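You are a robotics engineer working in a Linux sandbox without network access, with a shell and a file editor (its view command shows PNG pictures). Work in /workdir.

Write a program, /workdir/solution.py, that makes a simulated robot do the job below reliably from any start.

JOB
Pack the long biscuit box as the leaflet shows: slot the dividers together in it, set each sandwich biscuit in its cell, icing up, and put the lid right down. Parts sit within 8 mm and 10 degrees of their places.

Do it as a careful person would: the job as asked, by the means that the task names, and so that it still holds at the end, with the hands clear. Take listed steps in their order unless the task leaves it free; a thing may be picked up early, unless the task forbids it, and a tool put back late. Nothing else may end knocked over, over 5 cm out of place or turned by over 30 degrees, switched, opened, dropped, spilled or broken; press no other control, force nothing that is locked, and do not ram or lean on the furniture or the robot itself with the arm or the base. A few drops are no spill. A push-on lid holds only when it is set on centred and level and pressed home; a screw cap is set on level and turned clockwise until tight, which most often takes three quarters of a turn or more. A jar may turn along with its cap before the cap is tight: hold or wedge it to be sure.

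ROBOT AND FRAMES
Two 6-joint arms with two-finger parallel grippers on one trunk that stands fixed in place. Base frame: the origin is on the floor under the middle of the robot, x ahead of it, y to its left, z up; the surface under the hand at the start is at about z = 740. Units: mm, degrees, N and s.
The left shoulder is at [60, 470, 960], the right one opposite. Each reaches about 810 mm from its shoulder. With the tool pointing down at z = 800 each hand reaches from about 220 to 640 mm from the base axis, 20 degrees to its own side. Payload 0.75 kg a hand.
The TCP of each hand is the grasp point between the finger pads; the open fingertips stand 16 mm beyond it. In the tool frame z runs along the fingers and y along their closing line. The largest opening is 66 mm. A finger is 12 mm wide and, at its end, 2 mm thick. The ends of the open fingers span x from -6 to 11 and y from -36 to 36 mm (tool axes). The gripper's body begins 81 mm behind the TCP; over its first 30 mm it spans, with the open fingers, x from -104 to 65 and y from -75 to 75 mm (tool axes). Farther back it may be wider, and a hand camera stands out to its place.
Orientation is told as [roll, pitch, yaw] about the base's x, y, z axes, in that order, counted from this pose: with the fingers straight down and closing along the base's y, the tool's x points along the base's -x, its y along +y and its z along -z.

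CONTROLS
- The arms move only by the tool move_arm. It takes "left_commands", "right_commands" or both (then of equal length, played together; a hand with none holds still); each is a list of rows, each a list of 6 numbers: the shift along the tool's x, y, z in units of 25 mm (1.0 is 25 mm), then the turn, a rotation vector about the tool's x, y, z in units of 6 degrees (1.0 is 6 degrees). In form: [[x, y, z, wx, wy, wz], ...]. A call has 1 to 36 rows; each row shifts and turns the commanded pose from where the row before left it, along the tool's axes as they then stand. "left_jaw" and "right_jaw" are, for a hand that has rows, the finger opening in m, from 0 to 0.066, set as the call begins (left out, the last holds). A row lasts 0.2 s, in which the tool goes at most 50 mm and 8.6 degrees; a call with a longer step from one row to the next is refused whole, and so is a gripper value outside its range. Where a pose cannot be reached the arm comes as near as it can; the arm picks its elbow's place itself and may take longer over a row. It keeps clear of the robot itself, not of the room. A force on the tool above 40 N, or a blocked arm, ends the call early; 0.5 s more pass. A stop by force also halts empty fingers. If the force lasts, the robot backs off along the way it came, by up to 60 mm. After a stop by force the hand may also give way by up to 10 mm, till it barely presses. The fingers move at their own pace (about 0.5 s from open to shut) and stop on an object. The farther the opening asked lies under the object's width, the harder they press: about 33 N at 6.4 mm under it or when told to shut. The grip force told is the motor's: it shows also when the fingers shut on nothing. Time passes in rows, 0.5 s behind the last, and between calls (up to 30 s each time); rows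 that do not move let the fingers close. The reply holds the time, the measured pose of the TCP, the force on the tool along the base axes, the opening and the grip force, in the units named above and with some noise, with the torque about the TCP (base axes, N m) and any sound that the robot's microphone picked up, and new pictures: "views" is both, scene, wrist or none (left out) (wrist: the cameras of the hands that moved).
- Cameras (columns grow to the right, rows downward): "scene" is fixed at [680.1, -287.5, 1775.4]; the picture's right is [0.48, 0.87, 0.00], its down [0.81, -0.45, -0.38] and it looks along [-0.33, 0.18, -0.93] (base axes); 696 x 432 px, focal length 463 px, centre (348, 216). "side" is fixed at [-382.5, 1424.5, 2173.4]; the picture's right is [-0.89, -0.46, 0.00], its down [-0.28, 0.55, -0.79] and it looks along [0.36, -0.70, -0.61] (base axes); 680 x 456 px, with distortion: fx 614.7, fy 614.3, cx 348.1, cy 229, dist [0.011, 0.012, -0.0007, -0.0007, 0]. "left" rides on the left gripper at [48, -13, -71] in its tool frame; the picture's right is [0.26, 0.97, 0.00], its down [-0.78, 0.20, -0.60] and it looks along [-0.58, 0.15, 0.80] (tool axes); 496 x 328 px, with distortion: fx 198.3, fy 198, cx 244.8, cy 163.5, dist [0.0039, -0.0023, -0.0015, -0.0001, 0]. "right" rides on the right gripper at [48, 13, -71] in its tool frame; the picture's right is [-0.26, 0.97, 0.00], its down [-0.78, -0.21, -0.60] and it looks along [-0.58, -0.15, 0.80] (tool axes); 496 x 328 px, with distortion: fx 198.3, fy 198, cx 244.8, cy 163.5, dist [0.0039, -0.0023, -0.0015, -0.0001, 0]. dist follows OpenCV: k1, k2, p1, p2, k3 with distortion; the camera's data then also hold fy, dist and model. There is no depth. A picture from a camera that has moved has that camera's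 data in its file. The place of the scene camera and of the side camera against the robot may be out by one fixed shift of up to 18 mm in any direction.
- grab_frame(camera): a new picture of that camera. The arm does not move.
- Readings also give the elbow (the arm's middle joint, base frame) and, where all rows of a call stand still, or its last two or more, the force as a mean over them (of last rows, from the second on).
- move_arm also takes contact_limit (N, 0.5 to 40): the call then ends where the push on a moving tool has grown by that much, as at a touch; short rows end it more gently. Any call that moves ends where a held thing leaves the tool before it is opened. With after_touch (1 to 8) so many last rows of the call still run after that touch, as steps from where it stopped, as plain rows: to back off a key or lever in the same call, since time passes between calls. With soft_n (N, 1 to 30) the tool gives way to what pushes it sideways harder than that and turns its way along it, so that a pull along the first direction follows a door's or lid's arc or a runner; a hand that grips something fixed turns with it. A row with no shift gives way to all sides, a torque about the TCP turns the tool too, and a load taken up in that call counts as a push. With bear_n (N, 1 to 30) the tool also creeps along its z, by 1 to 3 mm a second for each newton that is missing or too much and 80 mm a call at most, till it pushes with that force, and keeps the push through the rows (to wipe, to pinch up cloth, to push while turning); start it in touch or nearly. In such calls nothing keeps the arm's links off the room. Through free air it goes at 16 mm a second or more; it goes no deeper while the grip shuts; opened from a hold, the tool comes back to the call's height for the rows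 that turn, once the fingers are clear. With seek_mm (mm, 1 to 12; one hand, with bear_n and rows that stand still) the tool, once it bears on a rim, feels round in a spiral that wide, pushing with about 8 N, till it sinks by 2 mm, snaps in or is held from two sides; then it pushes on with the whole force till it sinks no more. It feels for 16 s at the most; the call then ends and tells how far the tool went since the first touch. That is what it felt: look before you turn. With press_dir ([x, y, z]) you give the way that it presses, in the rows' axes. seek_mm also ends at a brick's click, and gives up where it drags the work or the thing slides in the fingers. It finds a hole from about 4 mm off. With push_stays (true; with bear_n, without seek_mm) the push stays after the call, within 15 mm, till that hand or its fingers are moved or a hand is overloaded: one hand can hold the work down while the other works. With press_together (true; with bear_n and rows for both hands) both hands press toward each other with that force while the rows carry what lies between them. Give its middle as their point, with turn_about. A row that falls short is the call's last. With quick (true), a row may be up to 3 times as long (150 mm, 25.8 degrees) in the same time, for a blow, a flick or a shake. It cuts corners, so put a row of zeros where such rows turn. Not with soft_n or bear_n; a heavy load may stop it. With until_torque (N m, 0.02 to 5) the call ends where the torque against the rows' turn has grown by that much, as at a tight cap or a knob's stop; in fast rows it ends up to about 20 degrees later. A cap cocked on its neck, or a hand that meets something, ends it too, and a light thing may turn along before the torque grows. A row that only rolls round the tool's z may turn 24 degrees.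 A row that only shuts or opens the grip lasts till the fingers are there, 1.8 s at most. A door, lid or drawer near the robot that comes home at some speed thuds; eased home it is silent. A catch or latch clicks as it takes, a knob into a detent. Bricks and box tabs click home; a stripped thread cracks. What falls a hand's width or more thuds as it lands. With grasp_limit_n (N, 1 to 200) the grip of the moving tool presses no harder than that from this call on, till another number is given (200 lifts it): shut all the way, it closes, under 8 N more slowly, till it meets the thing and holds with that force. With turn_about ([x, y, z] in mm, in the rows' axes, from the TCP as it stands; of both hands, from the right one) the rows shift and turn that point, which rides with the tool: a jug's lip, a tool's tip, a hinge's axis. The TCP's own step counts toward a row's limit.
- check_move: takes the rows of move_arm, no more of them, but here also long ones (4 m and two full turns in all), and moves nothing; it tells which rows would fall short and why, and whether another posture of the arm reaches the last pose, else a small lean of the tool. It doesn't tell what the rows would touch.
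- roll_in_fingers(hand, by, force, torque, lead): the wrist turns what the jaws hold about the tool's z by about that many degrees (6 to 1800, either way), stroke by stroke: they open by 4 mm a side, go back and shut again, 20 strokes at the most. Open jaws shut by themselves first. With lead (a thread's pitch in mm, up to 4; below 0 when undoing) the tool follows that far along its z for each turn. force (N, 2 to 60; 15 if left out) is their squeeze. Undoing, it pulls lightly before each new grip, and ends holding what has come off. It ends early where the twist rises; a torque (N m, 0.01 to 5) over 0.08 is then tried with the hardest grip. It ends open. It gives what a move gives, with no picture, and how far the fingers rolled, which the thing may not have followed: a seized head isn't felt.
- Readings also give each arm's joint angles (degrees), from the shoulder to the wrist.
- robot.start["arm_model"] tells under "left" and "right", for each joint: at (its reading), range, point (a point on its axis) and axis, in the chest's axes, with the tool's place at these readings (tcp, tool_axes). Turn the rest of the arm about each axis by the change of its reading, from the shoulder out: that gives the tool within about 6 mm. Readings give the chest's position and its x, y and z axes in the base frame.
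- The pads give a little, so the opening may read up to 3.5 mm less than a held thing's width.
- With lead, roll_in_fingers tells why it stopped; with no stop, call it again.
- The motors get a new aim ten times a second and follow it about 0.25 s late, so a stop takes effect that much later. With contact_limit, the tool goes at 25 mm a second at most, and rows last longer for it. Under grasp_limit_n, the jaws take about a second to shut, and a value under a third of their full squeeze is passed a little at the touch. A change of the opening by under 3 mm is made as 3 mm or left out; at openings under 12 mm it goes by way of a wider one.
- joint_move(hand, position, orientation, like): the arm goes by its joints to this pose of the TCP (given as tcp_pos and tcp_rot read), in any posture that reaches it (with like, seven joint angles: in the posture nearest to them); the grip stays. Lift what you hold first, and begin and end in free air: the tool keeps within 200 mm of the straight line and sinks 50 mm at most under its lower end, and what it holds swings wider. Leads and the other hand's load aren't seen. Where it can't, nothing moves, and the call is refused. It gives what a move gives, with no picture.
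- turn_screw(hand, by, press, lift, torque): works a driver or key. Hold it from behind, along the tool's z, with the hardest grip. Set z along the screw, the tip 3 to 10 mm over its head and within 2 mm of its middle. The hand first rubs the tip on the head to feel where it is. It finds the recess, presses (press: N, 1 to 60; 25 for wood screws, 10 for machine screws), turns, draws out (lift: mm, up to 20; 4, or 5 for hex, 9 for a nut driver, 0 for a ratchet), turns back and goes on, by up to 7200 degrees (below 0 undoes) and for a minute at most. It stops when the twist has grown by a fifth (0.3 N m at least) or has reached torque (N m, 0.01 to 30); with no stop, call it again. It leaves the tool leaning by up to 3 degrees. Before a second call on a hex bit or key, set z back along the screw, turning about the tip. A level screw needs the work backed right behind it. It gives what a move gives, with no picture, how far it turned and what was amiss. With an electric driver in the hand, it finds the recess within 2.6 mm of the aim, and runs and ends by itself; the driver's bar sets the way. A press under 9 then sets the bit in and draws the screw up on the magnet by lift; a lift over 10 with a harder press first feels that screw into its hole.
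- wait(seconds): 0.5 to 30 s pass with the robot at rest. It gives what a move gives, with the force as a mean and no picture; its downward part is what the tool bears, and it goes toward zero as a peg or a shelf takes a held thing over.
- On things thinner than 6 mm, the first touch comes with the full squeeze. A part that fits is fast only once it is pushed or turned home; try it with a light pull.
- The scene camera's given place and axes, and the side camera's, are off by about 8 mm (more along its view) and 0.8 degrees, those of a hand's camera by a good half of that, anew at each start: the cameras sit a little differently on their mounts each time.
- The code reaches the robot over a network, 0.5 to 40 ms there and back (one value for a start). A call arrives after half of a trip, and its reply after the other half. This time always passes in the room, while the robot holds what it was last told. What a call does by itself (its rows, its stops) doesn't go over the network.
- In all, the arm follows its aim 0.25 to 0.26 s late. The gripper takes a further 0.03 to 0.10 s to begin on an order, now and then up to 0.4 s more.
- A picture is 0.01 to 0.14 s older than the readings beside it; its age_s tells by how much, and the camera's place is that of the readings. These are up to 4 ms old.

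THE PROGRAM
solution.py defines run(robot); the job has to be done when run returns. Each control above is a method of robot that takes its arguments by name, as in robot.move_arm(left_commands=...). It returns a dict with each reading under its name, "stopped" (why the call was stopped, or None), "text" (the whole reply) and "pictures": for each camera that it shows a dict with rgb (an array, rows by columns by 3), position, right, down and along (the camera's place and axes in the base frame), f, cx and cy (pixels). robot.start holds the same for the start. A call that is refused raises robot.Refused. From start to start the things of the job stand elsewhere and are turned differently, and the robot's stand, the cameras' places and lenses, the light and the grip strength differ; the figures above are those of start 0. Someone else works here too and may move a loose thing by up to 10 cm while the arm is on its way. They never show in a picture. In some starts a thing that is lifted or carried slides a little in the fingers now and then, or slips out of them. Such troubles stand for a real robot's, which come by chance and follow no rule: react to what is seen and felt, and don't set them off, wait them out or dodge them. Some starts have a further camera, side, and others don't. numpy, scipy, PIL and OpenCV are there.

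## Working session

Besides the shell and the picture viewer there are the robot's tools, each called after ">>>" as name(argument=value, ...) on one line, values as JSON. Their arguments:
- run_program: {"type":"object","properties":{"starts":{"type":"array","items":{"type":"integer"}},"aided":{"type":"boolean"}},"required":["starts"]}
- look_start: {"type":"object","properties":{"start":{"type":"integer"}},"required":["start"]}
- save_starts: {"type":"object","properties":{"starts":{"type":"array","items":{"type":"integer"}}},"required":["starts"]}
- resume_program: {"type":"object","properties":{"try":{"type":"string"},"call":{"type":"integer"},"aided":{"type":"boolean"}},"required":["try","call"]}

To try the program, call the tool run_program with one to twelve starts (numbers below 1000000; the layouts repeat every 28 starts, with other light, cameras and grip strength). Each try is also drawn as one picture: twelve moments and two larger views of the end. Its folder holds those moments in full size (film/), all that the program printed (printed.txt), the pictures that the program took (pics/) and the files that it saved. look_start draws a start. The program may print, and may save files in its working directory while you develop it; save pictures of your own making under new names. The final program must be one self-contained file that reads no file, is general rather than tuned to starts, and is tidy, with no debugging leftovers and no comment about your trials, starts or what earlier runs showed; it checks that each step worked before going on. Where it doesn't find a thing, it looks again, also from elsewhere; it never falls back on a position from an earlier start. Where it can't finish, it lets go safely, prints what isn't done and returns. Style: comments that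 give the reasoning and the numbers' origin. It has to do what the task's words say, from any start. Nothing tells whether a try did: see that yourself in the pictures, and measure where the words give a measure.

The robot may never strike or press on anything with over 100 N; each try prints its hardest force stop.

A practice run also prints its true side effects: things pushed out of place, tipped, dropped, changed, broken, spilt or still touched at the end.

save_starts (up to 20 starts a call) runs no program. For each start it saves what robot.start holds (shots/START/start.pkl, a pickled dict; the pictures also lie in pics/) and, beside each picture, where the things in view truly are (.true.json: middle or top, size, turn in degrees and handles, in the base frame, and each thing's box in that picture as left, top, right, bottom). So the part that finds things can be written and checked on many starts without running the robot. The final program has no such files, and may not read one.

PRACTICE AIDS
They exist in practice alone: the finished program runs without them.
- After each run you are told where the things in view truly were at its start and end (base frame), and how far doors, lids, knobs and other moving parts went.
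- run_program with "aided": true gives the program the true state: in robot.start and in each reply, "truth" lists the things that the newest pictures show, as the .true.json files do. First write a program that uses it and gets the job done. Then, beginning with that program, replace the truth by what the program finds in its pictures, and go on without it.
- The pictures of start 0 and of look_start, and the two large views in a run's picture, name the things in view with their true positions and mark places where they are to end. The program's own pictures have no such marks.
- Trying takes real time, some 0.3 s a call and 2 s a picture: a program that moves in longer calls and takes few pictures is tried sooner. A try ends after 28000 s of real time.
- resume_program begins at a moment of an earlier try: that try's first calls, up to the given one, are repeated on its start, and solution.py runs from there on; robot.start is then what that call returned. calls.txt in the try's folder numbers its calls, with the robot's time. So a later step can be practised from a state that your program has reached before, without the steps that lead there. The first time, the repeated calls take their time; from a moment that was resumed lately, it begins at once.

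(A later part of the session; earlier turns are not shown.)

```bash
cd /workdir && cat src/40_hand.py src/50_things.py
```

```text
# ---------------------------------------------------------------------------------------------
# The hand. Its finger was triangulated in the hand's camera at several openings: a wedge with a
# knuckle behind it. y counts outward from half the opening.
# ---------------------------------------------------------------------------------------------

TIP = 18.7
WEDGE = np.array([(x, y, z) for xs, ys, z in (((-3.4, 6.7), (0.15, 1.35), TIP),
                                              ((-19.9, 16.8), (4.45, 21.9), -30.0))
                  for x in xs for y in ys])
KNUCKLE = np.array([(x, y, z) for x, z in ((14.4, -29.4), (24.3, -42.3), (26.3, -49), (14.8, -66.5),
                                           (-21, -30), (-21, -75)) for y in (5.1, 26.1)])


def on_finger(points, side, opening):
    return (np.asarray(points) + (0, opening / 2, 0)) * (1, side, 1)


def finger(side, opening):
    """The three edges round a fingertip that the hand's camera sees against the background."""
    wedge = on_finger(WEDGE, side, opening)
    points, tangents = [], []
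    for a, b, parts in ((0, 4, np.linspace(0.03, 0.6, 16)), (3, 7, np.linspace(0.03, 0.5, 16)),
                        (0, 2, np.linspace(0.25, 0.75, 4))):
        points += [wedge[a] + (wedge[b] - wedge[a]) * part for part in parts]
        tangents += [(wedge[b] - wedge[a]) / norm(wedge[b] - wedge[a])] * len(parts)
    return Contour("dark", wedge, np.array(points), np.array(tangents), wedge.mean(axis=0))


def hide_fingers(view, mount, opening):
    """Marks the pixels that the hand's own fingers cover."""
    mask = np.zeros(view.rgb.shape[:2], np.uint8)
    for piece, side in itertools.product((WEDGE, KNUCKLE), (1, -1)):
        corners = apply(inv(mount), on_finger(piece, side, opening))
        corners[:, 2] = np.maximum(corners[:, 2], 3.0)
        cv2.fillConvexPoly(mask, cv2.convexHull((view.project(corners) * 8).astype(np.int32)), 1, shift=3)
    view.hidden = cv2.dilate(mask, np.ones((3, 3), np.uint8)).astype(np.float32)


def find_mount(view, nominal, opening):
    """The camera's true pose in the tool's frame, from where the fingers show; None if they don't.

    The mount is out by some 4 mm and half a degree, so the search starts from several places.
    """
    view.hidden[:] = 0
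    fingers = [finger(side, opening) for side in (1, -1)]
    fits = [fit_outline(view, lambda x: [(f, inv(nominal @ step(x))) for f in fingers],
                        [4, 4, 5, 0.4, 0.4, 0.4], reaches=(12, 8, 4, 2, 2), start=start + (0, 0, 0, 0))
            for start in ((0, 0), (5, 0), (-5, 0), (0, 5), (0, -5))]
    best = max(fits, key=lambda fit: fit.matched)
    return (nominal @ step(best.x), best.share)

# ---------------------------------------------------------------------------------------------
# The things, as measured in the hands' cameras. Each has its origin under its middle, with z up,
# y along the box and x toward the box's back.
# ---------------------------------------------------------------------------------------------

RIM, FLOOR = 34.4, 3.6
CARD_HEIGHT = 26.0
PITCH = 51.6
LID_HEIGHT = 18.5
BISCUIT_HEIGHT = 20.5
MAT, TRAY = TABLE + 6, TABLE + 4


def frame(half_width, half_length, breadth, bottom, inner_bottom, top):
    """Four mitred walls."""
    corners = [(1, 1), (1, -1), (-1, -1), (-1, 1)]
    return [np.array([(sx * (half_width - inward), sy * (half_length - inward), z)
                      for sx, sy in (corners[i], corners[i - 1])
                      for inward, z in ((0, bottom), (0, top), (breadth, inner_bottom), (breadth, top))])
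            for i in range(4)]


def ring(half_width, half_length):
    return [(sx * half_width, sy * half_length) for sx, sy in ((1, 1), (1, -1), (-1, -1), (-1, 1), (1, 1))]


class Kind:
    """What one sort of thing looks like, and the turn (period) that leaves it the same.

    For search(), its colour shows at the heights levels along the lines on, and not along the
    lines off.
    """

    def __init__(self, name, shape, period, levels, on, off):
        self.name, self.shape, self.period = name, shape, period
        self.levels, self.on, self.off = levels, on, off
        self.radius = norm(shape.corners[:, :2]).max()


def biscuit_kind(name, colour, period, radius):
    """A biscuit is known by its icing, whose radius is given over the angle from the back."""
    angles = np.arange(-177.5, 180, 5)
    rim = np.c_[np.cos(np.radians(angles)), np.sin(np.radians(angles)), 0 * angles] * radius(angles)[:, None]
    tangents = np.roll(rim, -1, axis=0) - np.roll(rim, 1, axis=0)
    tangents /= norm(tangents)[:, None]
    top = np.array([0, 0, BISCUIT_HEIGHT])
    # The baked part stands out by 1.3 mm round the icing.
    body = np.vstack([1.07 * rim[::6], 1.07 * rim[::6] + top])
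    shape = Contour(colour, body, rim + top, tangents, rim + top + np.cross((0, 0, 1), tangents))
    loop = np.vstack([rim, rim[:1]])[:, :2]
    return Kind(name, shape, period, [BISCUIT_HEIGHT], [0.4 * loop, 0.75 * loop], [1.35 * loop])


BOX = Kind("box", Shape("pink", frame(53.5, 131.5, 2.5, 0, FLOOR, RIM)), 180, [RIM - 2, RIM - 16],
           [ring(52, 130)], [ring(42, 120), ring(62, 140)])
RIBBON = [block(-57, 57, -8, 8, LID_HEIGHT, LID_HEIGHT + 1), block(-19, 19, -25, 25, LID_HEIGHT, LID_HEIGHT + 15)]
LID = Kind("lid", Shape("pink", frame(57, 135, 2, 0, 0, LID_HEIGHT)
                        + frame(57, 135, 10.3, LID_HEIGHT - 1.5, LID_HEIGHT - 1.5, LID_HEIGHT), RIBBON),
           180, [LID_HEIGHT], [ring(52, 130)], [ring(36, 114), ring(68, 146)])
ZIGZAG = np.array([(-50, 127), (0, 127), (0, -127), (50, -127)])
LONG = Kind("long divider", Shape("card", [block(-1, 1, -128, 128, 0, CARD_HEIGHT),
                                           block(-50, 0, 126, 128, 0, CARD_HEIGHT),
                                           block(0, 50, -128, -126, 0, CARD_HEIGHT)]),
            180, [CARD_HEIGHT - 2, CARD_HEIGHT - 12], [ZIGZAG], [ZIGZAG + 9, ZIGZAG - 9])
SHORT = Kind("short divider", Shape("card", [block(-50, 50, -1, 1, 0, CARD_HEIGHT)]),
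             180, [CARD_HEIGHT - 2, CARD_HEIGHT - 12], [[(-48, 0), (48, 0)]],
             [[(-48, 9), (48, 9)], [(-48, -9), (48, -9)], [(57, 0), (90, 0)], [(-57, 0), (-90, 0)]])
HEART = biscuit_kind("heart", "rose", 360, lambda a: np.interp(
    np.abs(a), np.arange(0, 181, 10), [10.0, 12.0, 16.2, 18.9, 20.5, 21.1, 20.6, 19.4, 17.9, 16.3, 14.8,
                                       13.7, 13.05, 12.8, 12.8, 13.2, 13.9, 15.2, 16.8]))
FLOWER = biscuit_kind("flower", "green", 60, lambda a: 14.65 + 3.55 * np.abs(np.sin(np.radians(3 * a))) ** 1.4)
ROUND = biscuit_kind("round biscuit", "lilac", 30, lambda a: 17.4 + 0.33 * np.cos(np.radians(12 * a)))


class Thing:
    """A thing at the pose T, whose height may be out by level_doubt. Once packed, it has a seat."""

    def __init__(self, kind, T, level_doubt=0.5):
        self.kind, self.T, self.level_doubt, self.seat = kind, T, level_doubt, None


def facing(kind, T, yaw):
    """Of the poses in which a thing looks just as at T, the one turned nearest to yaw."""
    return T @ turn("z", yaw + wrap(yaw_of(T) - yaw, kind.period) - yaw_of(T))


def search(view, kind, base, middle, radius, grid=2.0):
    """Likely poses of a kind of thing that stands on the level base, the best first.

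    The picture is laid flat at each of the kind's levels. Only over the thing's footprint does
    its colour show at all of them, and that map is matched with the footprint at every turn.
    """
    half = int((kind.radius + 45) / grid)
    steps = np.arange(-2 * (half + int(radius / grid)), 2 * (half + int(radius / grid)) + 1) * grid / 2
    x, y = np.meshgrid(middle[0] + steps, middle[1] + steps, indexing="ij")
    pixels = [view.pixels(np.stack([x, y, 0 * x + base + z], axis=-1)) for z in kind.levels]
    seen = np.all([view.shows(p) for p in pixels], axis=0).astype(np.float32)
    colour = np.min([sample(view.share(kind.shape.colour), p) for p in pixels], axis=0) * seen
    slack = 3 if kind.radius < 30 else 5
    maps = cv2.dilate(colour, np.ones((slack, slack), np.uint8))[::2, ::2], colour[::2, ::2]
    seen = np.ascontiguousarray(seen[::2, ::2])
    yaws = np.arange(0, kind.period, min(np.degrees(4.0 / kind.radius), 10)) - kind.period / 2
    best, best_yaw = -1.0, 0.0
    for yaw in yaws:
        means = []
        for lines, image in zip((kind.on, kind.off), maps):
            stencil = np.zeros((2 * half + 1, 2 * half + 1), np.float32)
            cv2.polylines(stencil, [np.round((np.array(line) @ turn("z", yaw)[:2, :2].T / grid + half)[:, ::-1])
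                                    .astype(np.int32) for line in lines], False, 1.0)
            total, visible = (cv2.matchTemplate(np.ascontiguousarray(m), stencil / stencil.sum(), cv2.TM_CCORR)
                              for m in (image * seen, seen))
            # A thing that is partly out of sight is judged by the part that shows.
            means.append(total / np.maximum(visible, 0.6))
        score = means[0] - 1.5 * means[1]
        best, best_yaw = np.maximum(best, score), np.where(score > best, yaw, best_yaw)
    peaks = np.argwhere((best == cv2.dilate(best, np.ones((21, 21), np.uint8))) & (best > 0.15))
    found = [(best[i, j], flat(x[2 * (i + half), 0], y[0, 2 * (j + half)], base, best_yaw[i, j])) for i, j in peaks]
    return sorted(found, key=lambda f: -f[0])
```

```bash
cd /workdir && cat src/60_control.py
```

```text
# ---------------------------------------------------------------------------------------------
# Moving and looking with one arm.
# ---------------------------------------------------------------------------------------------

FULL_STRETCH = 604.0
JOINT_RANGE = np.array([(-175, 175), (-104, 70), (2, 178), (-175, 175), (-105, 126), (-175, 175)])
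PARK = {"left": flat(300, 420, 960, 0) @ DOWN, "right": flat(320, -440, 960, 0) @ DOWN}
# The robot keeps knuckles and camera off its own bench, which check_move puts at x = 171.
BENCH_EDGE, BENCH_TOP = 176.0, 865.0
HAND_CORNERS = [(x, y, -30) for x in (-25, 25) for y in (-59, 59)] + [(65, -20, -81), (65, 20, -81)]
# Friction lets each joint trail its aim by about this much, either way, and the arm sags. At the
# shoulder both grow with the reach; these are the values at 480 mm.
TRAIL = np.array([0.2, 0.72, 0.4, 0.12, 0.12, 0.28])
SAG = np.array([0.0, -1.0, -0.4, 0.0, -0.1, 0.0])
LEAST_STEP = np.array([0.05, 0.1, 0.1, 0.15, 0.15, 0.15])
# The true joint angles differ from the read ones by a fixed part and a part that varies with the
# posture (standard deviations, degrees).
FIXED_ERROR = np.array([0.7, 0.7, 0.7, 3.0, 3.0, 3.0])
VARYING_ERROR = np.array([0.15, 0.3, 0.3, 0.6, 0.6, 0.6])


class Trouble(Exception):
    """A step didn't work."""


def between(side, A, B, part):
    """A pose on the way from A to B. The wrist goes straight, so it stays within reach, and the
    hand turns the way round that the last joint allows."""
    wrists, yaws, leans = [], [], []
    for T in (A, B):
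        q = joints(side, T)
        wrists.append(T[:3, 3] - WRIST_TO_TCP * T[:3, 2])
        yaws.append(q[0] - q[5] + wrap(yaw_of(T @ DOWN) - q[0] + q[5]))
        leans.append(unstep(turn("z", -yaws[-1]) @ T @ DOWN) * (0, 0, 0, 1, 1, 1))
    wrist, yaw, lean, height = ((1 - part) * a + part * b for a, b in (wrists, yaws, leans, (A[2, 3], B[2, 3])))
    T = turn("z", yaw) @ step(lean) @ DOWN
    T[:3, 3] = *(wrist + WRIST_TO_TCP * T[:3, 2])[:2], height
    return T


class Hand:
    """One arm. Poses given to it and told by it are true ones, as far as it has learnt them."""

    def __init__(self, robot, side):
        self.robot, self.side = robot, side
        self.fixed, self.offset, self.spread = None, np.zeros(6), np.diag(FIXED_ERROR ** 2)
        self.sag = SAG
        self.mount = self.seen_at = self.view = None
        self.held = self.grip = self.width = self.source = None
        # Rows count from the commanded pose, which no reading tells; this move makes it known.
        self.note(robot.joint_move(hand=side, position=PARK[side][:3, 3].tolist(), orientation=[0, 0, 0],
                                   like=robot.start[side + "_joint angles"]))
        self.aim = joints(side, PARK[side])

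    def note(self, reply):
        self.reply = reply
        angles = Rotation.from_euler("xyz", reply[self.side + "_tcp_rot"], degrees=True)
        self.read = pose(reply[self.side + "_tcp_pos"], angles.as_matrix()) @ DOWN
        self.q = joints(self.side, self.read)
        self.opening = reply[self.side + "_opening"]

    @property
    def T(self):
        return forward(self.side, self.q + self.offset)

    def reaches(self, T, margin=0.0):
        q, corners = joints(self.side, T), apply(T, HAND_CORNERS)
        return (stretch(self.side, T) < FULL_STRETCH - margin and q[4] > 5
                and ((corners[:, 0] > BENCH_EDGE + margin) | (corners[:, 2] > BENCH_TOP + margin)).all()
                and (np.abs(q - JOINT_RANGE.mean(axis=1)) < np.ptp(JOINT_RANGE, axis=1) / 2 - 2 - margin).all())

    def load(self, T):
        return np.array([1, apart(T, pose(SHOULDER[self.side])) / 480, 1, 1, 1, 1])

    def play(self, aims, jaw=None, **options):
        """Sends a row for each of these joint aims. Tells whether they all ran."""
        rows = []
        for a, b in zip([self.aim] + aims, aims):
            whole = unstep(inv(forward(self.side, a)) @ forward(self.side, b))
            parts = np.linspace(0, 1, int(max(norm(whole[:3]) / 48, norm(whole[3:]) / 8)) + 2)
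            poses = [forward(self.side, a + part * (b - a)) for part in parts]
            rows += [(unstep(inv(A) @ B) / (25, 25, 25, 6, 6, 6)).tolist() for A, B in zip(poses, poses[1:])]
        if jaw is not None:
            options[self.side + "_jaw"] = jaw / 1000
        for first in range(0, len(rows), 36):
            self.note(self.robot.move_arm(**{self.side + "_commands": rows[first:first + 36]}, **options))
            if self.reply["stopped"] or "out of reach" in self.reply["text"]:
                # The robot then aims to stay where it has got to.
                self.aim = self.q + self.load(self.read) * self.sag
                return False
        self.aim = aims[-1]
        return True

    def move(self, *goals, pace=30.0, touching=False, jaw=None):
        """Goes through the goals at up to pace mm a row, each joint aimed ahead by its trail."""
        path, A = [], self.T
        for B in goals:
            if not self.reaches(B):
                raise Trouble(f"the {self.side} arm can't reach {B[:3, 3].round()}")
            probe = [between(self.side, A, B, part) for part in np.linspace(0, 1, 13)]
            moves = np.array([unstep(inv(a) @ b) for a, b in zip(probe, probe[1:])])
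            rows = 12 * max(norm(moves[:, :3]).max() / pace, norm(moves[:, 3:]).max() / min(pace / 4, 6.0))
            parts = np.linspace(0, 1, int(rows) + 2)[1:]
            if B is goals[-1]:
                # A joint that is eased to rest ends the same way behind its aim each time.
                parts = np.r_[parts[:-1], 1 - parts[0] * np.array([0.4, 0.12, 0.0])]
            path += [between(self.side, A, B, part) for part in parts]
            A = B
        track = np.array([self.q] + [joints(self.side, T) - self.offset for T in path])
        ways = np.zeros_like(track)
        for j in range(6):
            # Between its turning points a joint goes one way. One that has next to no way to go is
            # aimed at the middle of its play, where it stays put.
            steps = np.diff(track[:, j])
            turns = np.r_[0, np.flatnonzero(steps[1:] * steps[:-1] <= 0) + 1, len(steps)]
            for a, b in zip(turns, turns[1:]):
                if abs(track[b, j] - track[a, j]) > LEAST_STEP[j]:
                    ways[a + 1:b + 1, j] = np.sign(steps[a])
        done = self.play([q + self.load(T) * (self.sag + way * TRAIL) for q, way, T in zip(track[1:], ways[1:], path)], jaw)
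        if done and not touching:
            self.sag = self.sag + 0.5 * np.clip(track[-1] - self.q, -1, 1)
        return done

    def settle(self, T, within, points=((0, 0, TIP),), tries=6):
        """Comes down on T again and again, till some points of the tool rest close enough to their places.

        A small step alone would stick or overshoot; a run-up from above repeats to half a millimetre.
        """
        for _ in range(tries):
            miss = apply(self.T, points) - apply(T, points)
            if norm(miss[:, :2]).max() < within and np.abs(miss[:, 2]).max() < 2 * within + 0.3:
                break
            self.move(shift(z=5) @ T, T, pace=2.5)

    def relax(self):
        """Aims each joint within its friction of where it is, so that the arm presses on nothing."""
        load = self.load(self.read)
        idle = self.q + load * self.sag
        self.play([np.clip(self.aim, idle - 0.7 * load * TRAIL, idle + 0.7 * load * TRAIL)])

    def wait(self, seconds):
        self.note(self.robot.wait(seconds=seconds))

    def set_jaw(self, opening, **options):
        self.play([self.aim] * 2, opening, **options)

    def shut(self, force):
        """Shuts the fingers, and waits till they have come to rest."""
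        for _ in range(4):
            before = self.opening
            self.set_jaw(0.0, grasp_limit_n=force)
            if abs(self.opening - before) < 0.5:
                break

    def holds(self):
        return self.opening > 0.5 * self.width

    def strain(self, T):
        """How awkward a pose is: near full stretch, near the end of the roll, or with the wrist
        straight, where its two rolls work against each other."""
        if not self.reaches(T, 7):
            return np.inf
        q = joints(self.side, T)
        return ((max(stretch(self.side, T) - 545, 0) / 25) ** 2 + (q[5] / 130) ** 4 + (q[3] / 70) ** 2
                + (max(30 - q[4], 0) / 10) ** 2)

    def look(self):
        """A new picture. What was learnt of the arm's error in another posture fades."""
        self.play([self.aim], views="wrist")
        view = self.view = View(self.reply["pictures"][self.side])
        if self.mount is None:
            mount, share = find_mount(view, inv(self.read) @ view.T, self.opening)
            if share < 0.7:
                return None
            self.mount = mount
        if self.seen_at is not None:
            keep = np.exp(-norm(self.q - self.seen_at) / 30)
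            if self.fixed is not None:
                self.offset = self.fixed + keep * (self.offset - self.fixed)
                self.spread = keep ** 2 * self.spread[:6, :6]
            self.spread[:6, :6] += np.diag(2 * (1 - keep ** 2) * VARYING_ERROR ** 2 + 0.03 ** 2)
        self.seen_at = self.q
        view.T = self.T @ self.mount
        hide_fingers(view, self.mount, self.opening)
        return view

    def locate(self, thing, T, others, doubt, least):
        """Measures, in the last picture, a thing that stands about at T, and the arm's own error
        with it. doubt tells how far its x, y, z and yaw may be out; None goes on from the last
        measurement of a thing that has stayed put. Tells whether the least share of it showed."""
        prior = self.spread if doubt is None else block_diag(self.spread[:6, :6], np.diag(doubt) ** 2)
        root = np.linalg.cholesky(prior)
        # Close up, the box's own walls may not fix its place along them; the dividers in it do.
        cards = [other for other in others if thing.kind is BOX and other.seat is not None and other.kind in (LONG, SHORT)]

        def seen(v, things):
            x = root @ v
            U = inv(forward(self.side, self.q + self.offset + x[:6]) @ self.mount) @ T @ flat(*x[6:]) @ inv(thing.T)
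            return [(other.kind.shape, U @ other.T) for other in things]

        def covers(v):
            return (seen(v, [other for other in others if other not in cards])
                    + ([(self.held.kind.shape, inv(self.mount) @ self.grip)] if self.held else []))

        reaches = (20, 14, 9, 5, 3, 2) if thing.kind.radius > 30 and (doubt is None or doubt[0] > 5) else (14, 9, 5, 3, 2)
        fit = fit_outline(self.view, lambda v: seen(v, [thing] + cards), np.ones(10), covers, reaches)
        if fit.share < least or fit.matched < 25:
            return False
        x = root @ fit.x
        self.spread = root @ np.linalg.inv(np.eye(10) + fit.information) @ root.T
        self.offset = self.offset + x[:6]
        self.view.T = self.T @ self.mount
        thing.T = T @ flat(*x[6:])
        return True

    def locate_held(self, others, doubt):
        """Measures, in the last picture, how the held thing sits in the fingers. doubt is the play
        that a grip leaves it; in case it has slid, a much wider play is tried as well."""
        covers = [(other.kind.shape, inv(self.view.T) @ other.T) for other in others]

        def grip(x):
            return about((0, 0, TIP), step(x)) @ self.grip

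        near, far = (fit_outline(self.view, lambda x: [(self.held.kind.shape, inv(self.mount) @ grip(x))],
                                 np.multiply(doubt, wider), lambda x: covers, reaches)
                     for wider, reaches in ((1, (12, 8, 5, 3, 2)), (4, (30, 24, 18, 12, 8, 5, 3, 2))))
        fit = far if far.share > near.share + 0.15 else near
        if fit.share < 0.5 or fit.matched < 15:
            return False
        self.grip = grip(fit.x)
        self.held.T = self.T @ self.grip
        return True
```

```bash
cd /workdir && cat src/70_table.py
```

```text
# ---------------------------------------------------------------------------------------------
# Finding things, taking them and carrying them.
# ---------------------------------------------------------------------------------------------

# Spots to look at in a search. A picture from 300 mm covers some 200 mm ahead and 500 mm across.
SPOTS = {"left": [(x, y) for x in (450, 300, 600) for y in (190, -50, 420)],
         "right": [(x, y) for x in (420, 560, 280) for y in (-130, -430, 50)]}
# Nothing of the job stands higher than the box, so all is carried over this level.
CLEAR = TABLE + RIM + 14
OPEN = 66.0


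def pinch(x, y, z, yaw, lean):
    """A tool pose whose pads, 4 mm above their tips, meet at a point. A lean about the closing
    line draws the wrist back to the camera's side and leaves the pads upright."""
    return flat(x, y, z, yaw) @ turn("y", -lean) @ DOWN @ shift(-1.7, 0, 4 - TIP)


def easiest(hand, options, *stations):
    """Of (cost, tool pose on a thing) options, the one that is easiest at all the thing's stations."""
    costs = [cost + max(hand.strain(S @ G) for S in stations) for cost, G in options]
    return min(costs), options[int(np.argmin(costs))][1]


def cheapest(plans):
    return min(plans, key=lambda plan: plan[0])


def over(thing, T, margin=0.0):
    """Whether T lies over the footprint of the box or of the lid."""
    return (np.abs((inv(thing.T) @ T)[:2, 3]) < np.array([57, 135]) + margin).all()


class Table:
    """What is known of the things on the table, and the two hands that work there."""

    def __init__(self, robot):
        self.hands = self.right, self.left = Hand(robot, "right"), Hand(robot, "left")
        self.things, self.lost, self.searches = [], {}, 0
        self.box = self.front = self.spots = None

    def packed(self):
        return [thing for thing in self.things if thing.seat is not None]

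    def loose(self, kind):
        return [thing for thing in self.things if thing.kind is kind and thing.seat is None]

    def holder(self):
        return next((hand for hand in self.hands if hand.held), None)

    def around(self, thing):
        """The things that may cover this one in a picture."""
        return [other for other in self.things if other not in (thing, self.left.held, self.right.held)
                and apart(other.T, thing.T) < other.kind.radius + thing.kind.radius + 40]

    def forget(self, thing):
        """The next search for this kind of thing begins where this one has got lost."""
        self.things.remove(thing)
        self.lost[thing.kind] = thing.T[:2, 3]

    def carry(self, hand, *goals, **how):
        """Moves, and makes sure that the arm got through and still holds what it held."""
        done = hand.move(*goals, **how)
        stop = hand.reply["stopped"] or "out of reach"
        if hand.held:
            thing = hand.held
            thing.T = hand.T @ hand.grip
            if not done:
                hand.wait(1.5)
            if not hand.holds():
                hand.held = None
                self.forget(thing)
                raise Trouble(f"the {thing.kind.name} has slipped out of the fingers")
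        if not done:
            raise Trouble(f"the {hand.side} arm has stopped short: {stop}")

    def rise(self, hand):
        """Lifts the fingertips, and what they hold, straight up over everything."""
        for extra in (0, 4, 10):
            low = apply(hand.T, (0, 0, TIP))[2]
            if hand.held:
                low = min(low, apply(hand.T @ hand.grip, hand.held.kind.shape.corners)[:, 2].min())
            if low < CLEAR - 5:
                self.carry(hand, shift(z=CLEAR + extra - low) @ hand.T, pace=8, touching=True)

    def park(self, hand):
        if apart(hand.T, PARK[hand.side]) > 30:
            self.rise(hand)
            self.carry(hand, PARK[hand.side], pace=45)

    def travel(self, hand, T):
        """Goes to T over everything, with the other hand out of the way. Empty fingers open wide."""
        self.park(self.left if hand is self.right else self.right)
        self.rise(hand)
        self.carry(hand, T, pace=25 if hand.held else 45, jaw=None if hand.held else OPEN)

    def overlook(self, hand, point, distance=300.0, yaw=0.0):
        """Shows a point to the hand's camera, 18 degrees off the fingers' line, where they hide nothing."""
        ray = np.array([-np.sin(np.radians(18)), 0, np.cos(np.radians(18))])
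        options = []
        for turned, lean in itertools.product(range(-90, 91, 15), range(-10, 50, 5)):
            T = turn("z", yaw + turned) @ turn("y", -lean) @ DOWN @ pose((-48, 0, 71) - distance * ray)
            options.append(((turned / 45) ** 2 + (lean / 20) ** 2, T))
        cost, T = easiest(hand, options, pose(point))
        if np.isfinite(cost):
            self.travel(hand, pose(point) @ T)
            return hand.look()

    def candidates(self, view, kind, base, middle, radius, sought=None):
        """search(), without the places of the other things that are known."""
        found = []
        for score, T in search(view, kind, base, middle, radius):
            taken = any(other.kind is kind and other is not sought and apart(other.T, T) < 20 for other in self.things)
            # Box and lid are both pink frames, but only the lid has a white ribbon across it.
            ribbon = sample(view.share("card"), view.pixels(apply(T, [(x, 0, LID_HEIGHT) for x in range(-40, 41, 5)])))
            if score > 0.5 and not taken and (kind not in (BOX, LID) or (ribbon.mean() > 0.6) == (kind is LID)):
                found.append(T)
        return found

    def spot(self, hand, kind, base, middle, most=1, level_doubt=0.5):
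        """Adds the things of a kind that the hand's last picture shows well to those known."""
        found = []
        for T in self.candidates(hand.view, kind, base, middle, 200)[:most + 3]:
            thing = Thing(kind, facing(kind, T, self.front or 0), level_doubt)
            if (len(found) < most and hand.view.shows(hand.view.pixels(apply(T, kind.shape.points))).mean() > 0.7
                    and hand.locate(thing, thing.T, self.around(thing), (25, 25, level_doubt, 10), 0.72)):
                self.things.append(thing)
                found.append(thing)
        return found

    def find(self, hand, kind, base, near, most=1):
        """The loose things of a kind, or the one that has got lost, which may lie at any height.
        Looks near a point from three sides, and then all over the table, till such a thing shows."""
        found, bases, level_doubt = self.loose(kind), [base], 0.5
        if kind in self.lost:
            near, found, bases, level_doubt = self.lost.pop(kind), [], [base, TABLE + RIM - 10], 8.0
            hand = self.left if near[1] > 0 else self.right
        spots = sorted(SPOTS[hand.side], key=lambda spot: norm(np.array(spot) - near))
        # No two searches in a row look from the same side.
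        self.searches += not found
        for spot, yaw in [(near, 0), (near, 55), (near, -55)] + [(spot, 0) for spot in spots]:
            if not found and self.overlook(hand, (*spot, TABLE), yaw=yaw + 20 * (self.searches % 3 - 1)):
                for base in bases:
                    found = found or self.spot(hand, kind, base, spot, most, level_doubt)
        if not found:
            raise Trouble(f"no {kind.name} is to be seen")
        return found

    def see(self, hand, thing):
        """Measures a thing in the hand's last picture: where it was, or else up to 120 mm from there."""
        before = thing.T
        # Seen edge on, little more of a divider shows than its top.
        found = hand.locate(thing, before, self.around(thing), (15, 15, thing.level_doubt, 10),
                            0.4 if thing.kind is SHORT else 0.55)
        if not found and thing.kind is BOX:
            for T in self.candidates(hand.view, BOX, TABLE, before[:2, 3], 120, thing)[:3]:
                found = found or hand.locate(thing, facing(BOX, T, yaw_of(before)), self.around(thing), least=0.65)
        if found and thing is self.box:
            for part in self.packed():
                part.T = thing.T @ inv(before) @ part.T
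        return found

    def see_box(self, hand):
        """Looks for the box from farther off, and from more than one side if need be."""
        near = self.box.T[:2, 3]
        for offset, yaw in (((0, 0), 0), ((0, 0), 45), ((0, 0), -45), ((70, 0), 0), ((-70, 0), 0)):
            if self.overlook(hand, (*(near + offset), TABLE), 280, yaw) and self.see(hand, self.box):
                return
        raise Trouble("the box isn't to be seen")

    def calibrate(self, hand, near):
        """Learns an arm's fixed error from views of the box, which is level and of known size."""
        self.things.clear()
        box, views = self.find(hand, BOX, TABLE, near)[0], 0
        for y, distance, yaw in ((0, 230, 0), (60, 200, -45), (-60, 200, 45), (0, 280, 20), (0, 260, -20)):
            if views < 3 and self.overlook(hand, apply(box.T, (0, y, RIM)), distance, yaw):
                views += hand.locate(box, box.T, [], None)
        if views < 2:
            raise Trouble(f"the box doesn't show clearly to the {hand.side} camera")
        hand.fixed = hand.offset
        return box

    def get_bearings(self):
        """Calibrates both arms. An error at the waist can't be told from the place of the box, so
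        the two waists are turned till both arms agree on that place."""
        right = self.calibrate(self.right, SPOTS["right"][0])
        left = self.box = self.calibrate(self.left, right.T[:2, 3])
        levers = [np.cross((0, 0, 1), box.T[:3, 3] - SHOULDER[side])[:2] for box, side in ((left, "left"), (right, "right"))]
        turns = np.degrees(np.linalg.solve(np.c_[levers[0], -levers[1]], (right.T - left.T)[:2, 3]))
        if np.abs(turns).max() < 3:
            for hand, angle in zip((self.left, self.right), turns):
                hand.fixed = hand.offset = hand.offset + (angle, 0, 0, 0, 0, 0)
            self.box.T = about(SHOULDER["left"], turn("z", turns[0])) @ left.T

    def approach(self, hand, thing, grip, opening):
        """Brings the fingers, at this opening, to a pose on a thing that is measured just before."""
        first = thing.T
        for _ in range(3):
            before = thing.T
            self.travel(hand, shift(z=32) @ before @ grip)
            if not (hand.look() and self.see(hand, thing)):
                if thing is self.box:
                    self.see_box(hand)
                else:
                    self.forget(thing)
                raise Trouble(f"the {thing.kind.name} isn't where it was")
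            if apart(before, thing.T) < 8 and abs(wrap(yaw_of(before) - yaw_of(thing.T))) < 8:
                break
        if apart(first, thing.T) > 40:
            raise Trouble(f"the {thing.kind.name} has been moved")
        T = thing.T @ grip
        self.carry(hand, shift(z=16) @ T, pace=5, jaw=opening)
        hand.settle(shift(z=16) @ T, 1.0)
        self.carry(hand, T, pace=3)
        hand.settle(T, 1.5, tries=2)

    def take(self, hand, thing, grip, opening, widths, force=200.0):
        """Grips a thing and lifts it. The fingers must stop between the two widths."""
        self.approach(hand, thing, grip, opening)
        hand.shut(force)
        if not widths[0] < hand.opening < widths[1]:
            hand.set_jaw(opening)
            raise Trouble(f"the fingers have missed the {thing.kind.name}")
        hand.held, hand.grip, hand.width, hand.source = thing, inv(grip), hand.opening, thing.T
        self.rise(hand)

    def put(self, hand, *places, **how):
        """Carries the held thing through these poses in the box's frame."""
        self.carry(hand, *(self.box.T @ place @ inv(hand.grip) for place in places), **how)

    def steady(self, hand, place, within):
        """settle() for the held thing's outermost points, at a pose in the box's frame."""
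        hand.settle(self.box.T @ place @ inv(hand.grip), within, apply(hand.grip, hand.held.kind.shape.corners))

    def inspect(self, hand, doubt, box=True):
        """Measures the held thing and the box in one picture; gives the one's pose in the other."""
        if not (hand.look() and hand.locate_held(self.around(hand.held), doubt)):
            raise Trouble(f"the {hand.held.kind.name} doesn't show in the fingers")
        if box and not self.see(hand, self.box):
            self.see_box(hand)
            raise Trouble("the box isn't where it was")
        hand.held.T = hand.T @ hand.grip
        return inv(self.box.T) @ hand.held.T

    def offer(self, hand, place, doubt):
        """Brings the held thing to a pose over the box, and measures both from there."""
        for _ in range(4):
            self.travel(hand, self.box.T @ place @ inv(hand.grip))
            if norm(unstep(inv(place) @ self.inspect(hand, doubt))) < 7:
                return
        raise Trouble("the box doesn't stay put")

    def let_go(self, hand, opening, rest):
        """Opens the fingers and draws them out. The thing is taken to have come to rest at rest."""
        # An arm that still pressed would spring forward as the grip opens.
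        hand.relax()
        hand.set_jaw(opening)
        hand.held.T, hand.held = rest, None
        self.rise(hand)

    def set_down(self, hand, rest, doubt):
        """Sets the held thing down at a pose in the open."""
        self.travel(hand, shift(z=max(CLEAR - rest[2, 3], 14)) @ rest @ inv(hand.grip))
        if hand.look():
            hand.locate_held([], doubt)
        self.carry(hand, shift(z=0.5) @ rest @ inv(hand.grip), pace=4, touching=True)
        self.let_go(hand, min(hand.width + 20, OPEN), rest)

    def measure(self, hand, part):
        """The pose in the box's frame, tilted or not, of a packed part that lies in its seat or
        somewhat above it; None if it doesn't show so in the hand's last picture."""
        box = inv(hand.view.T) @ self.box.T
        covers = [(other.kind.shape, inv(hand.view.T) @ other.T) for other in self.around(part)]
        guesses = [part.seat, shift(z=10) @ part.seat]
        if part.kind is SHORT:
            guesses += [part.seat @ turn("z", angle) for angle in (-12, 12)]
        fits = [fit_outline(hand.view, lambda x: [(part.kind.shape, box @ guess @ step(x))],
                            (3, 3, 2, 2, 2, 5), lambda x: covers, (9, 5, 3, 2)) for guess in guesses]
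        # The seat is the likeliest, so another guess has to fit clearly better.
        best = int(np.argmax([fit.share - 0.1 * (i > 0) for i, fit in enumerate(fits)]))
        return guesses[best] @ step(fits[best].x) if fits[best].share > 0.5 and fits[best].matched > 15 else None

    def clearing(self):
        """Spots of bare table before the box. Each hand looks, as glare and shadow move with it."""
        x, y = np.meshgrid(np.arange(140, 520, 2.0), np.arange(-180, 180, 2.0), indexing="ij")
        bare = np.zeros(x.shape, bool)
        for hand in self.hands:
            view = self.overlook(hand, (self.box.T[0, 3] - 110, 0, TABLE), 280)
            if view:
                pixels = view.pixels(np.stack([x, y, 0 * x + TABLE], axis=-1))
                wood = view.shows(pixels) & (sample(view.share("wood"), pixels) > 0.5)
                lit = sample(view.smooth, pixels).max(axis=-1)
                # The floor beyond the edge is brown too, but lies in the dark.
                bare |= wood & (lit > 0.5 * np.percentile(np.r_[lit[wood], 0], 80))
        room = 2 * cv2.distanceTransform(np.pad(cv2.medianBlur(bare.astype(np.uint8), 5), 1), cv2.DIST_L2, 5)[1:-1, 1:-1]
        return np.stack([x, y, room], axis=-1)[::5, ::5][room[::5, ::5] > 20]
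```

```bash
cd /workdir && cat src/80_job.py src/90_run.py
```

```text
# ---------------------------------------------------------------------------------------------
# Checking what has been packed.
# ---------------------------------------------------------------------------------------------

# How far a part may be from its seat: sideways, in height, tilted and turned. These lie inside the
# job's 8 mm and 10 degrees by what a picture may err. The lid may have pushed the box along.
LIMITS = {LONG: (4, 3.5, 1.8, 2), SHORT: (5, 4, 5, 4.5), LID: (25, 4, 2, 8),
          HEART: (6.5, 4.5, 7, 7), FLOWER: (6.5, 4.5, 7, 7), ROUND: (6.5, 4.5, 7, 16)}


def faults(kind, seat, found):
    error = inv(seat) @ found
    return np.abs([norm(error[:2, 3]), error[2, 3], tilt_of(error), yaw_of(error)]) > LIMITS[kind]


def examine(table, hand, part):
    """Where a packed part lies in the box; None if it doesn't show. The hand's last picture serves
    first. A fault is believed only when a second view shows one too."""
    seen = []
    for yaw in (None, 0, 50, -50):
        if yaw is None or (table.overlook(hand, part.T[:3, 3], 200, yaw) and (part.kind is LID or table.see(hand, table.box))):
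            found = table.measure(hand, part)
            if found is not None:
                seen.append(found)
                if len(seen) == 2 or not faults(part.kind, part.seat, found).any():
                    break
    return seen[-1] if seen else None


def glance(table, hand, box=True):
    """Looks down past the opened fingers."""
    hand.set_jaw(OPEN)
    hand.look()
    if box and not table.see(hand, table.box):
        table.see_box(hand)


def confirm(table, hand, part):
    """Makes sure that a part sits in its seat. One that doesn't counts as loose again."""
    found = examine(table, hand, part)
    for _ in range(2):
        if part.kind is SHORT and found is not None and faults(SHORT, part.seat, found).tolist() == [0, 0, 0, 1]:
            square_up(table, part.seat)
            found = examine(table, table.right, part)
    if found is None:
        table.forget(part)
        raise Trouble(f"the {part.kind.name} doesn't show in its place")
    if faults(part.kind, part.seat, found).any():
        part.T, part.seat, part.level_doubt = table.box.T @ found, None, 2.0
        raise Trouble(f"the {part.kind.name} doesn't sit right")


# ---------------------------------------------------------------------------------------------
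# The dividers.
# ---------------------------------------------------------------------------------------------

# The pads square up a card between them, so it can only slide and turn in its own plane.
CARD_PLAY = (3, 0.4, 3, 0.5, 2, 0.5)
CARD_OPENING = 20.0
CARD_GRIPS = {LONG: [((lean / 15) ** 2, pinch(0, -100, CARD_HEIGHT - 8, 90, lean)) for lean in (0, 10, 20, 30)],
              SHORT: [((lean / 20) ** 2, pinch(-22 + lean / 6, 0, CARD_HEIGHT - 7, 0, lean)) for lean in range(0, 46, 5)]}


def fetch_card(table, kind, seat):
    """The dividers stand on the mat to the right of the box, the short ones behind the long one."""
    hand = table.right
    card = table.find(hand, kind, MAT, table.box.T[:2, 3] + (-30 if kind is LONG else 100, -330), 4)[0]
    # A divider is the same from either end.
    _, grip, card.T = cheapest((*easiest(hand, CARD_GRIPS[kind], T, table.box.T @ seat), T)
                               for T in (card.T, card.T @ turn("z", 180)))
    table.take(hand, card, grip, CARD_OPENING, (0.3, 4.0))


def insert_long(table, hand, seat):
    """The long divider has 1 mm of play all round, less than the arm's error over its length. So
    it is held near its right end, where the camera sees it, and its left end is dipped in first
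    and slid into the corner, which then guides it."""
    def slanted(x, y, z, yaw, dip):
        return shift(x, y, z) @ about((0, -128, 0), turn("z", yaw) @ turn("x", -dip))

    table.offer(hand, slanted(0, -8, RIM + 16, -1.5, 0), CARD_PLAY)
    table.put(hand, slanted(0, -8, RIM + 18, -1.5, 2), slanted(0, -8, RIM + 4, -1.5, 3.5), pace=4)
    table.put(hand, slanted(-1, -4, RIM + 4, 0, 3.5), slanted(-1, 1, RIM + 4, 0, 3.5), pace=2, touching=True)
    table.inspect(hand, CARD_PLAY)
    table.put(hand, slanted(-1, 1.2, RIM + 7, -0.2, 3.5), slanted(-1, 1.2, RIM - 7, -0.2, 3), pace=2, touching=True)
    table.inspect(hand, CARD_PLAY)
    # Drawn back, the far end is free of the wall, where its friction would have a long lever.
    table.put(hand, slanted(0, -1.5, RIM - 10, 0, 3), shift(0, -1, -1) @ seat, pace=3, touching=True)
    if faults(LONG, seat, table.inspect(hand, CARD_PLAY))[1:3].any():
        raise Trouble("the long divider doesn't go down")
    return CARD_OPENING


def insert_short(table, hand, seat):
    """A short divider goes past the rim askew, which gives its ends 4 mm of room, and is then
    turned square, so that the walls centre it over the funnel of the long divider's slot."""
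    y = seat[1, 3]
    table.offer(hand, flat(0, y, RIM + 14, 23), CARD_PLAY)
    table.put(hand, flat(0, y, RIM + 3, 23), pace=4)
    table.steady(hand, flat(0, y, RIM + 3, 23), 1.5)
    table.put(hand, flat(0, y, RIM - 6, 23), pace=3, touching=True)
    table.put(hand, flat(0, y, RIM - 7, 0), pace=10, touching=True)
    table.inspect(hand, CARD_PLAY)
    # Beside the slot it stays 12 mm high, and is then slid along till it drops in.
    for aside in (0, 4, -4):
        table.put(hand, shift(0, aside, -2) @ seat, pace=2.5, touching=True)
        if hand.held.T[2, 3] < (table.box.T @ seat)[2, 3] + 5:
            return CARD_OPENING
    raise Trouble("the short divider doesn't go into its slot")


def square_up(table, seat):
    """A short divider can swivel in its slot. A pinch on its top edge, above the biscuits, sets it square."""
    hand = table.right
    _, grip = easiest(hand, CARD_GRIPS[SHORT], table.box.T @ seat)
    tips = apply(grip, WEDGE[:4])[:, 2].min()
    table.approach(hand, table.box, shift(z=CARD_HEIGHT - 4 - tips) @ seat @ grip, 26.0)
    hand.shut(GENTLE)
    hand.set_jaw(14.0)
    table.rise(hand)
    glance(table, hand)


# ---------------------------------------------------------------------------------------------
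# The biscuits.
# ---------------------------------------------------------------------------------------------

# Where the pads find two faces opposite each other: x, y and the tool's yaw.
HOLDS = {HEART: [(x, y, yaw + half) for half in (0, 180) for x, y, yaw in ((6.6, 0, 0), (2, -3.8, 44), (2, 3.8, -44))],
         FLOWER: [(0, 0, yaw) for yaw in range(30, 360, 60)],
         ROUND: [(0, 0, yaw) for yaw in range(0, 360, 15)]}
# Well under the 7 N that dent baked goods.
GENTLE = 3.0
BISCUIT_PLAY = (3, 2, 2, 2, 3, 5)


def breadth(kind, grip):
    return np.ptp(apply(inv(grip), kind.shape.corners)[:, 1])


def fall(kind, grip, cell):
    """How far over the floor a biscuit has to be let go, for the opened fingers to clear the walls."""
    edges = np.vstack([WEDGE[:4] + part * (WEDGE[4:] - WEDGE[:4]) for part in np.linspace(0, 0.7, 35)])
    points = apply(grip, np.vstack([on_finger(edges, side, breadth(kind, grip) + 3) for side in (1, -1)]))
    top = np.where((np.abs(apply(cell, points)[:, :2]) > (50, 126)).any(axis=1), RIM - FLOOR, CARD_HEIGHT)
    return np.max(top - points[:, 2], where=(np.abs(points[:, :2]) > 23.8).any(axis=1), initial=0.0)


def biscuit_grips(kind, cell=None):
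    options = []
    for (x, y, yaw), lean in itertools.product(HOLDS[kind], range(0, 36, 7)):
        grip = pinch(x, y, BISCUIT_HEIGHT - 4, yaw, lean)
        options.append(((lean / 20) ** 2 + (0 if cell is None else (fall(kind, grip, cell) / 7) ** 2), grip))
    return options


def take_biscuit(table, hand, biscuit, grip):
    width = breadth(biscuit.kind, grip)
    opening = width + 17
    if over(table.box, biscuit.T):
        # In a cell the fingers have just room, and only near the top.
        place, opening = inv(table.box.T) @ biscuit.T, width + 5
        grip = shift(z=np.clip(fall(biscuit.kind, grip, place) + FLOOR - place[2, 3], 0, 4)) @ grip
    # A biscuit is soft, and gives by up to 8 mm.
    table.take(hand, biscuit, grip, opening, (width - 13, width + 4), GENTLE)


def take_stock(table):
    """Finds the biscuits on the tray to the left. They stand alike, so the hearts tell how all face."""
    hearts = table.find(table.left, HEART, TRAY, SPOTS["left"][0], 4)
    table.front = np.median([yaw_of(heart.T) for heart in hearts])
    for yaw in (None, 0, 55, -55):
        wanted = {kind: sum(k is kind for k, _ in PLAN) - len(table.loose(kind)) for kind in HOLDS}
        middle = np.mean([thing.T[:2, 3] for kind in HOLDS for thing in table.loose(kind)], axis=0)
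        if any(wanted.values()) and (yaw is None or table.overlook(table.left, (*middle, TABLE), 270, yaw)):
            for kind, most in wanted.items():
                table.spot(table.left, kind, TRAY, middle, most)


def hand_over(table, biscuit, taker, options, goal):
    """Where no arm reaches both the biscuit and its cell, the other one sets it down half way."""
    giver = table.left if taker is table.right else table.right
    if table.spots is None:
        table.spots = table.clearing()
    spots = []
    for x, y, room in table.spots:
        S = shift(x, y, TABLE)
        # 40 mm are room for the open fingers beside a wall.
        if not any(over(thing, S, 40) if thing.kind in (BOX, LID) else apart(thing.T, S) < 62
                   for thing in table.things if thing is not biscuit and thing.seat is None):
            far = max(norm(S[:2, 3] - shoulder[:2]) for shoulder in SHOULDER.values())
            spots.append(((max(32 - room, 0) / 4) ** 2 + (max(far - 530, 0) / 30) ** 2 + (max(265 - x, 0) / 12) ** 2, S))
    gives, takes = ([option for option in grips if np.isfinite(hand.strain(T @ option[1]))] or grips
                    for hand, grips, T in ((giver, biscuit_grips(biscuit.kind), biscuit.T), (taker, options, goal)))
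    plans = [(np.inf, None, None)]
    for cost, spot in sorted(spots, key=lambda spot: spot[0])[:12:3]:
        for rest in (spot @ turn("z", yaw) for yaw in range(-180, 180, 30)):
            giving, grip = easiest(giver, gives, biscuit.T, rest)
            plans.append((cost + giving + easiest(taker, takes, rest, goal)[0], grip, rest))
    _, grip, rest = cheapest(plans)
    if grip is None:
        table.spots = None
        raise Trouble("there is no room on the table to hand a biscuit over")
    take_biscuit(table, giver, biscuit, grip)
    table.set_down(giver, rest, BISCUIT_PLAY)


def fetch_biscuit(table, kind, cell):
    if table.front is None:
        take_stock(table)
    loose = table.find(table.left, kind, TRAY, SPOTS["left"][0])
    loose = [thing for thing in loose if over(table.box, thing.T)] or loose
    options, goal = biscuit_grips(kind, cell), table.box.T @ cell
    plans = [(*easiest(hand, options, thing.T, goal), hand, thing) for hand in table.hands for thing in loose]
    # Other things being equal, the biscuits that the right arm can reach are kept for its cells.
    cost, grip, hand, biscuit = min(plans, key=lambda plan: plan[0] - plan[3].T[1, 3] / 300)
    if cost > 7:
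        hand = min(table.hands, key=lambda hand: easiest(hand, options, goal)[0])
        biscuit = max(loose, key=lambda thing: apart(thing.T, pose(SHOULDER[hand.side])))
        hand_over(table, biscuit, hand, options, goal)
        _, grip = easiest(hand, options, biscuit.T, goal)
    take_biscuit(table, hand, biscuit, grip)


def insert_biscuit(table, hand, cell):
    kind, above = hand.held.kind, shift(z=RIM) @ cell
    table.offer(hand, shift(z=10) @ above, BISCUIT_PLAY)
    table.put(hand, above, pace=3)
    table.steady(hand, above, 1.2)
    table.put(hand, shift(z=fall(kind, inv(hand.grip), cell) + 0.5) @ cell, pace=4, touching=True)
    return breadth(kind, inv(hand.grip)) + 3


# ---------------------------------------------------------------------------------------------
# The lid.
# ---------------------------------------------------------------------------------------------

LID_PLAY = (4, 2, 3, 1.5, 3, 2)
# The bow is 46 mm long and 30 wide. It is best held by its ends, else by two of its corners.
LID_GRIPS = [(cost + (lean / 25) ** 2, pinch(0, 0, LID_HEIGHT + 7 + lean / 15, yaw, lean))
             for yaw, cost in ((0, 0), (33, 2), (-33, 2)) for lean in range(0, 49, 4)]


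def fetch_lid(table, kind, seat):
    if not table.loose(LID) and LID not in table.lost:
        # A last look at everything, before it is covered.
        table.see_box(table.right)
        for part in table.packed():
            confirm(table, table.right, part)
    lid = table.find(table.right, LID, TABLE, table.box.T[:2, 3] + (150, 0))[0]

    def take(*places):
        cost, grip, hand, goal = cheapest((*easiest(hand, LID_GRIPS, lid.T, table.box.T @ place), hand, table.box.T @ place)
                                          for hand in table.hands for place in places)
        return cost, hand, goal, lambda: table.take(hand, lid, grip, OPEN, (38, 60), 25.0)

    if take(seat)[0] > 4 and not over(table.box, lid.T):
        # A grip that reaches so far is a poor one for fitting the lid: it is laid across the box first.
        _, hand, rest, do = take(*(flat(0, 0, RIM, yaw) for yaw in (-55, -40, -25, 25, 40, 55)))
        do()
        table.set_down(hand, rest, LID_PLAY)
    take(seat)[3]()


def insert_lid(table, hand, seat):
    """The lid has 1.5 mm of play, so one corner is hooked over the box's corner first and drawn
    against it; the rest then comes down square."""
    def hooked(out, z, slant):
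        return shift(-out, -out, z) @ about((-57, -135, 0), turn("x", 1.7 * slant) @ turn("y", -4 * slant))

    table.offer(hand, hooked(5, RIM + 12, 0), LID_PLAY)
    table.put(hand, hooked(5, RIM + 12, 1), hooked(5, RIM + 2, 1), pace=3)
    table.inspect(hand, LID_PLAY)
    table.put(hand, hooked(5, RIM + 5, 1), hooked(5, RIM - 6, 1), pace=2.5, touching=True)
    table.put(hand, hooked(-2.5, RIM - 6, 1), pace=2, touching=True)
    table.put(hand, hooked(-1.5, RIM - 8, 0), pace=2, touching=True)
    # Aimed 6 mm too deep, the soft arm presses it home with some 6 N.
    table.put(hand, shift(z=-6) @ seat, pace=2, touching=True)
    if faults(LID, seat, table.inspect(hand, LID_PLAY, box=False))[1:3].any():
        raise Trouble("the lid doesn't go down")
    return OPEN


# ---------------------------------------------------------------------------------------------
# The job.
# ---------------------------------------------------------------------------------------------

# The leaflet's steps, as parts and their seats in the box: the long divider, the short ones, the
# back row of biscuits and the front row, each from the left, and the lid.
ROWS = {26: (HEART, FLOWER, ROUND, HEART, FLOWER), -26: (FLOWER, HEART, ROUND, FLOWER, HEART)}
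PLAN = ([(LONG, shift(z=FLOOR))] + [(SHORT, shift(0, (1.5 - i) * PITCH, FLOOR)) for i in range(4)]
        + [(kind, shift(x, (2 - i) * PITCH, FLOOR)) for x, row in ROWS.items() for i, kind in enumerate(row)]
        + [(LID, shift(z=RIM + 2 - LID_HEIGHT))])
WAYS = {LONG: (fetch_card, insert_long), SHORT: (fetch_card, insert_short), LID: (fetch_lid, insert_lid),
        **{kind: (fetch_biscuit, insert_biscuit) for kind in HOLDS}}


def undone(table):
    return [(kind, seat) for kind, seat in PLAN if not any(part.seat is seat for part in table.packed())]


def pack(table, kind, seat):
    """One step of the leaflet. After a failed attempt the part may still be in a hand."""
    fetch, insert = WAYS[kind]
    if not table.holder():
        fetch(table, kind, seat)
    hand = table.holder()
    part = hand.held
    opening = insert(table, hand, seat)
    part.seat, part.level_doubt = seat, 0.5
    table.let_go(hand, opening, table.box.T @ seat)
    glance(table, hand, box=kind is not LID)
    # The fingers may have swivelled a short divider beside a biscuit's cell.
    beside = [card for card in table.packed() if kind in HOLDS and card.kind is SHORT and apart(card.seat, seat) < PITCH]
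    for checked in [part] + beside:
        confirm(table, hand, checked)


def put_back(table):
    """Sets what a hand holds down where it came from."""
    hand = table.holder()
    if hand:
        table.set_down(hand, hand.source, BISCUIT_PLAY)


def run(robot):
    table = Table(robot)
    troubles = in_a_row = 0
    while undone(table) and in_a_row < 6 and troubles < 20:
        try:
            # After two failures a new grip may help, but a divider wouldn't stand up again.
            if in_a_row in (2, 4) and undone(table)[0][0] not in CARD_GRIPS:
                put_back(table)
            if table.box is None:
                table.get_bearings()
            pack(table, *undone(table)[0])
            in_a_row = 0
        except (Trouble, robot.Refused) as trouble:
            print(f"Trouble: {trouble}.")
            troubles, in_a_row = troubles + 1, in_a_row + 1
    for finish in (put_back, lambda table: table.park(table.right), lambda table: table.park(table.left)):
        try:
            finish(table)
        except (Trouble, robot.Refused) as trouble:
            print(f"Trouble: {trouble}.")
    left_out = ", ".join(kind.name for kind, _ in undone(table))
    print(f"Not done. Still to be packed: {left_out}." if left_out else "The box is packed and its lid is down.")
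```

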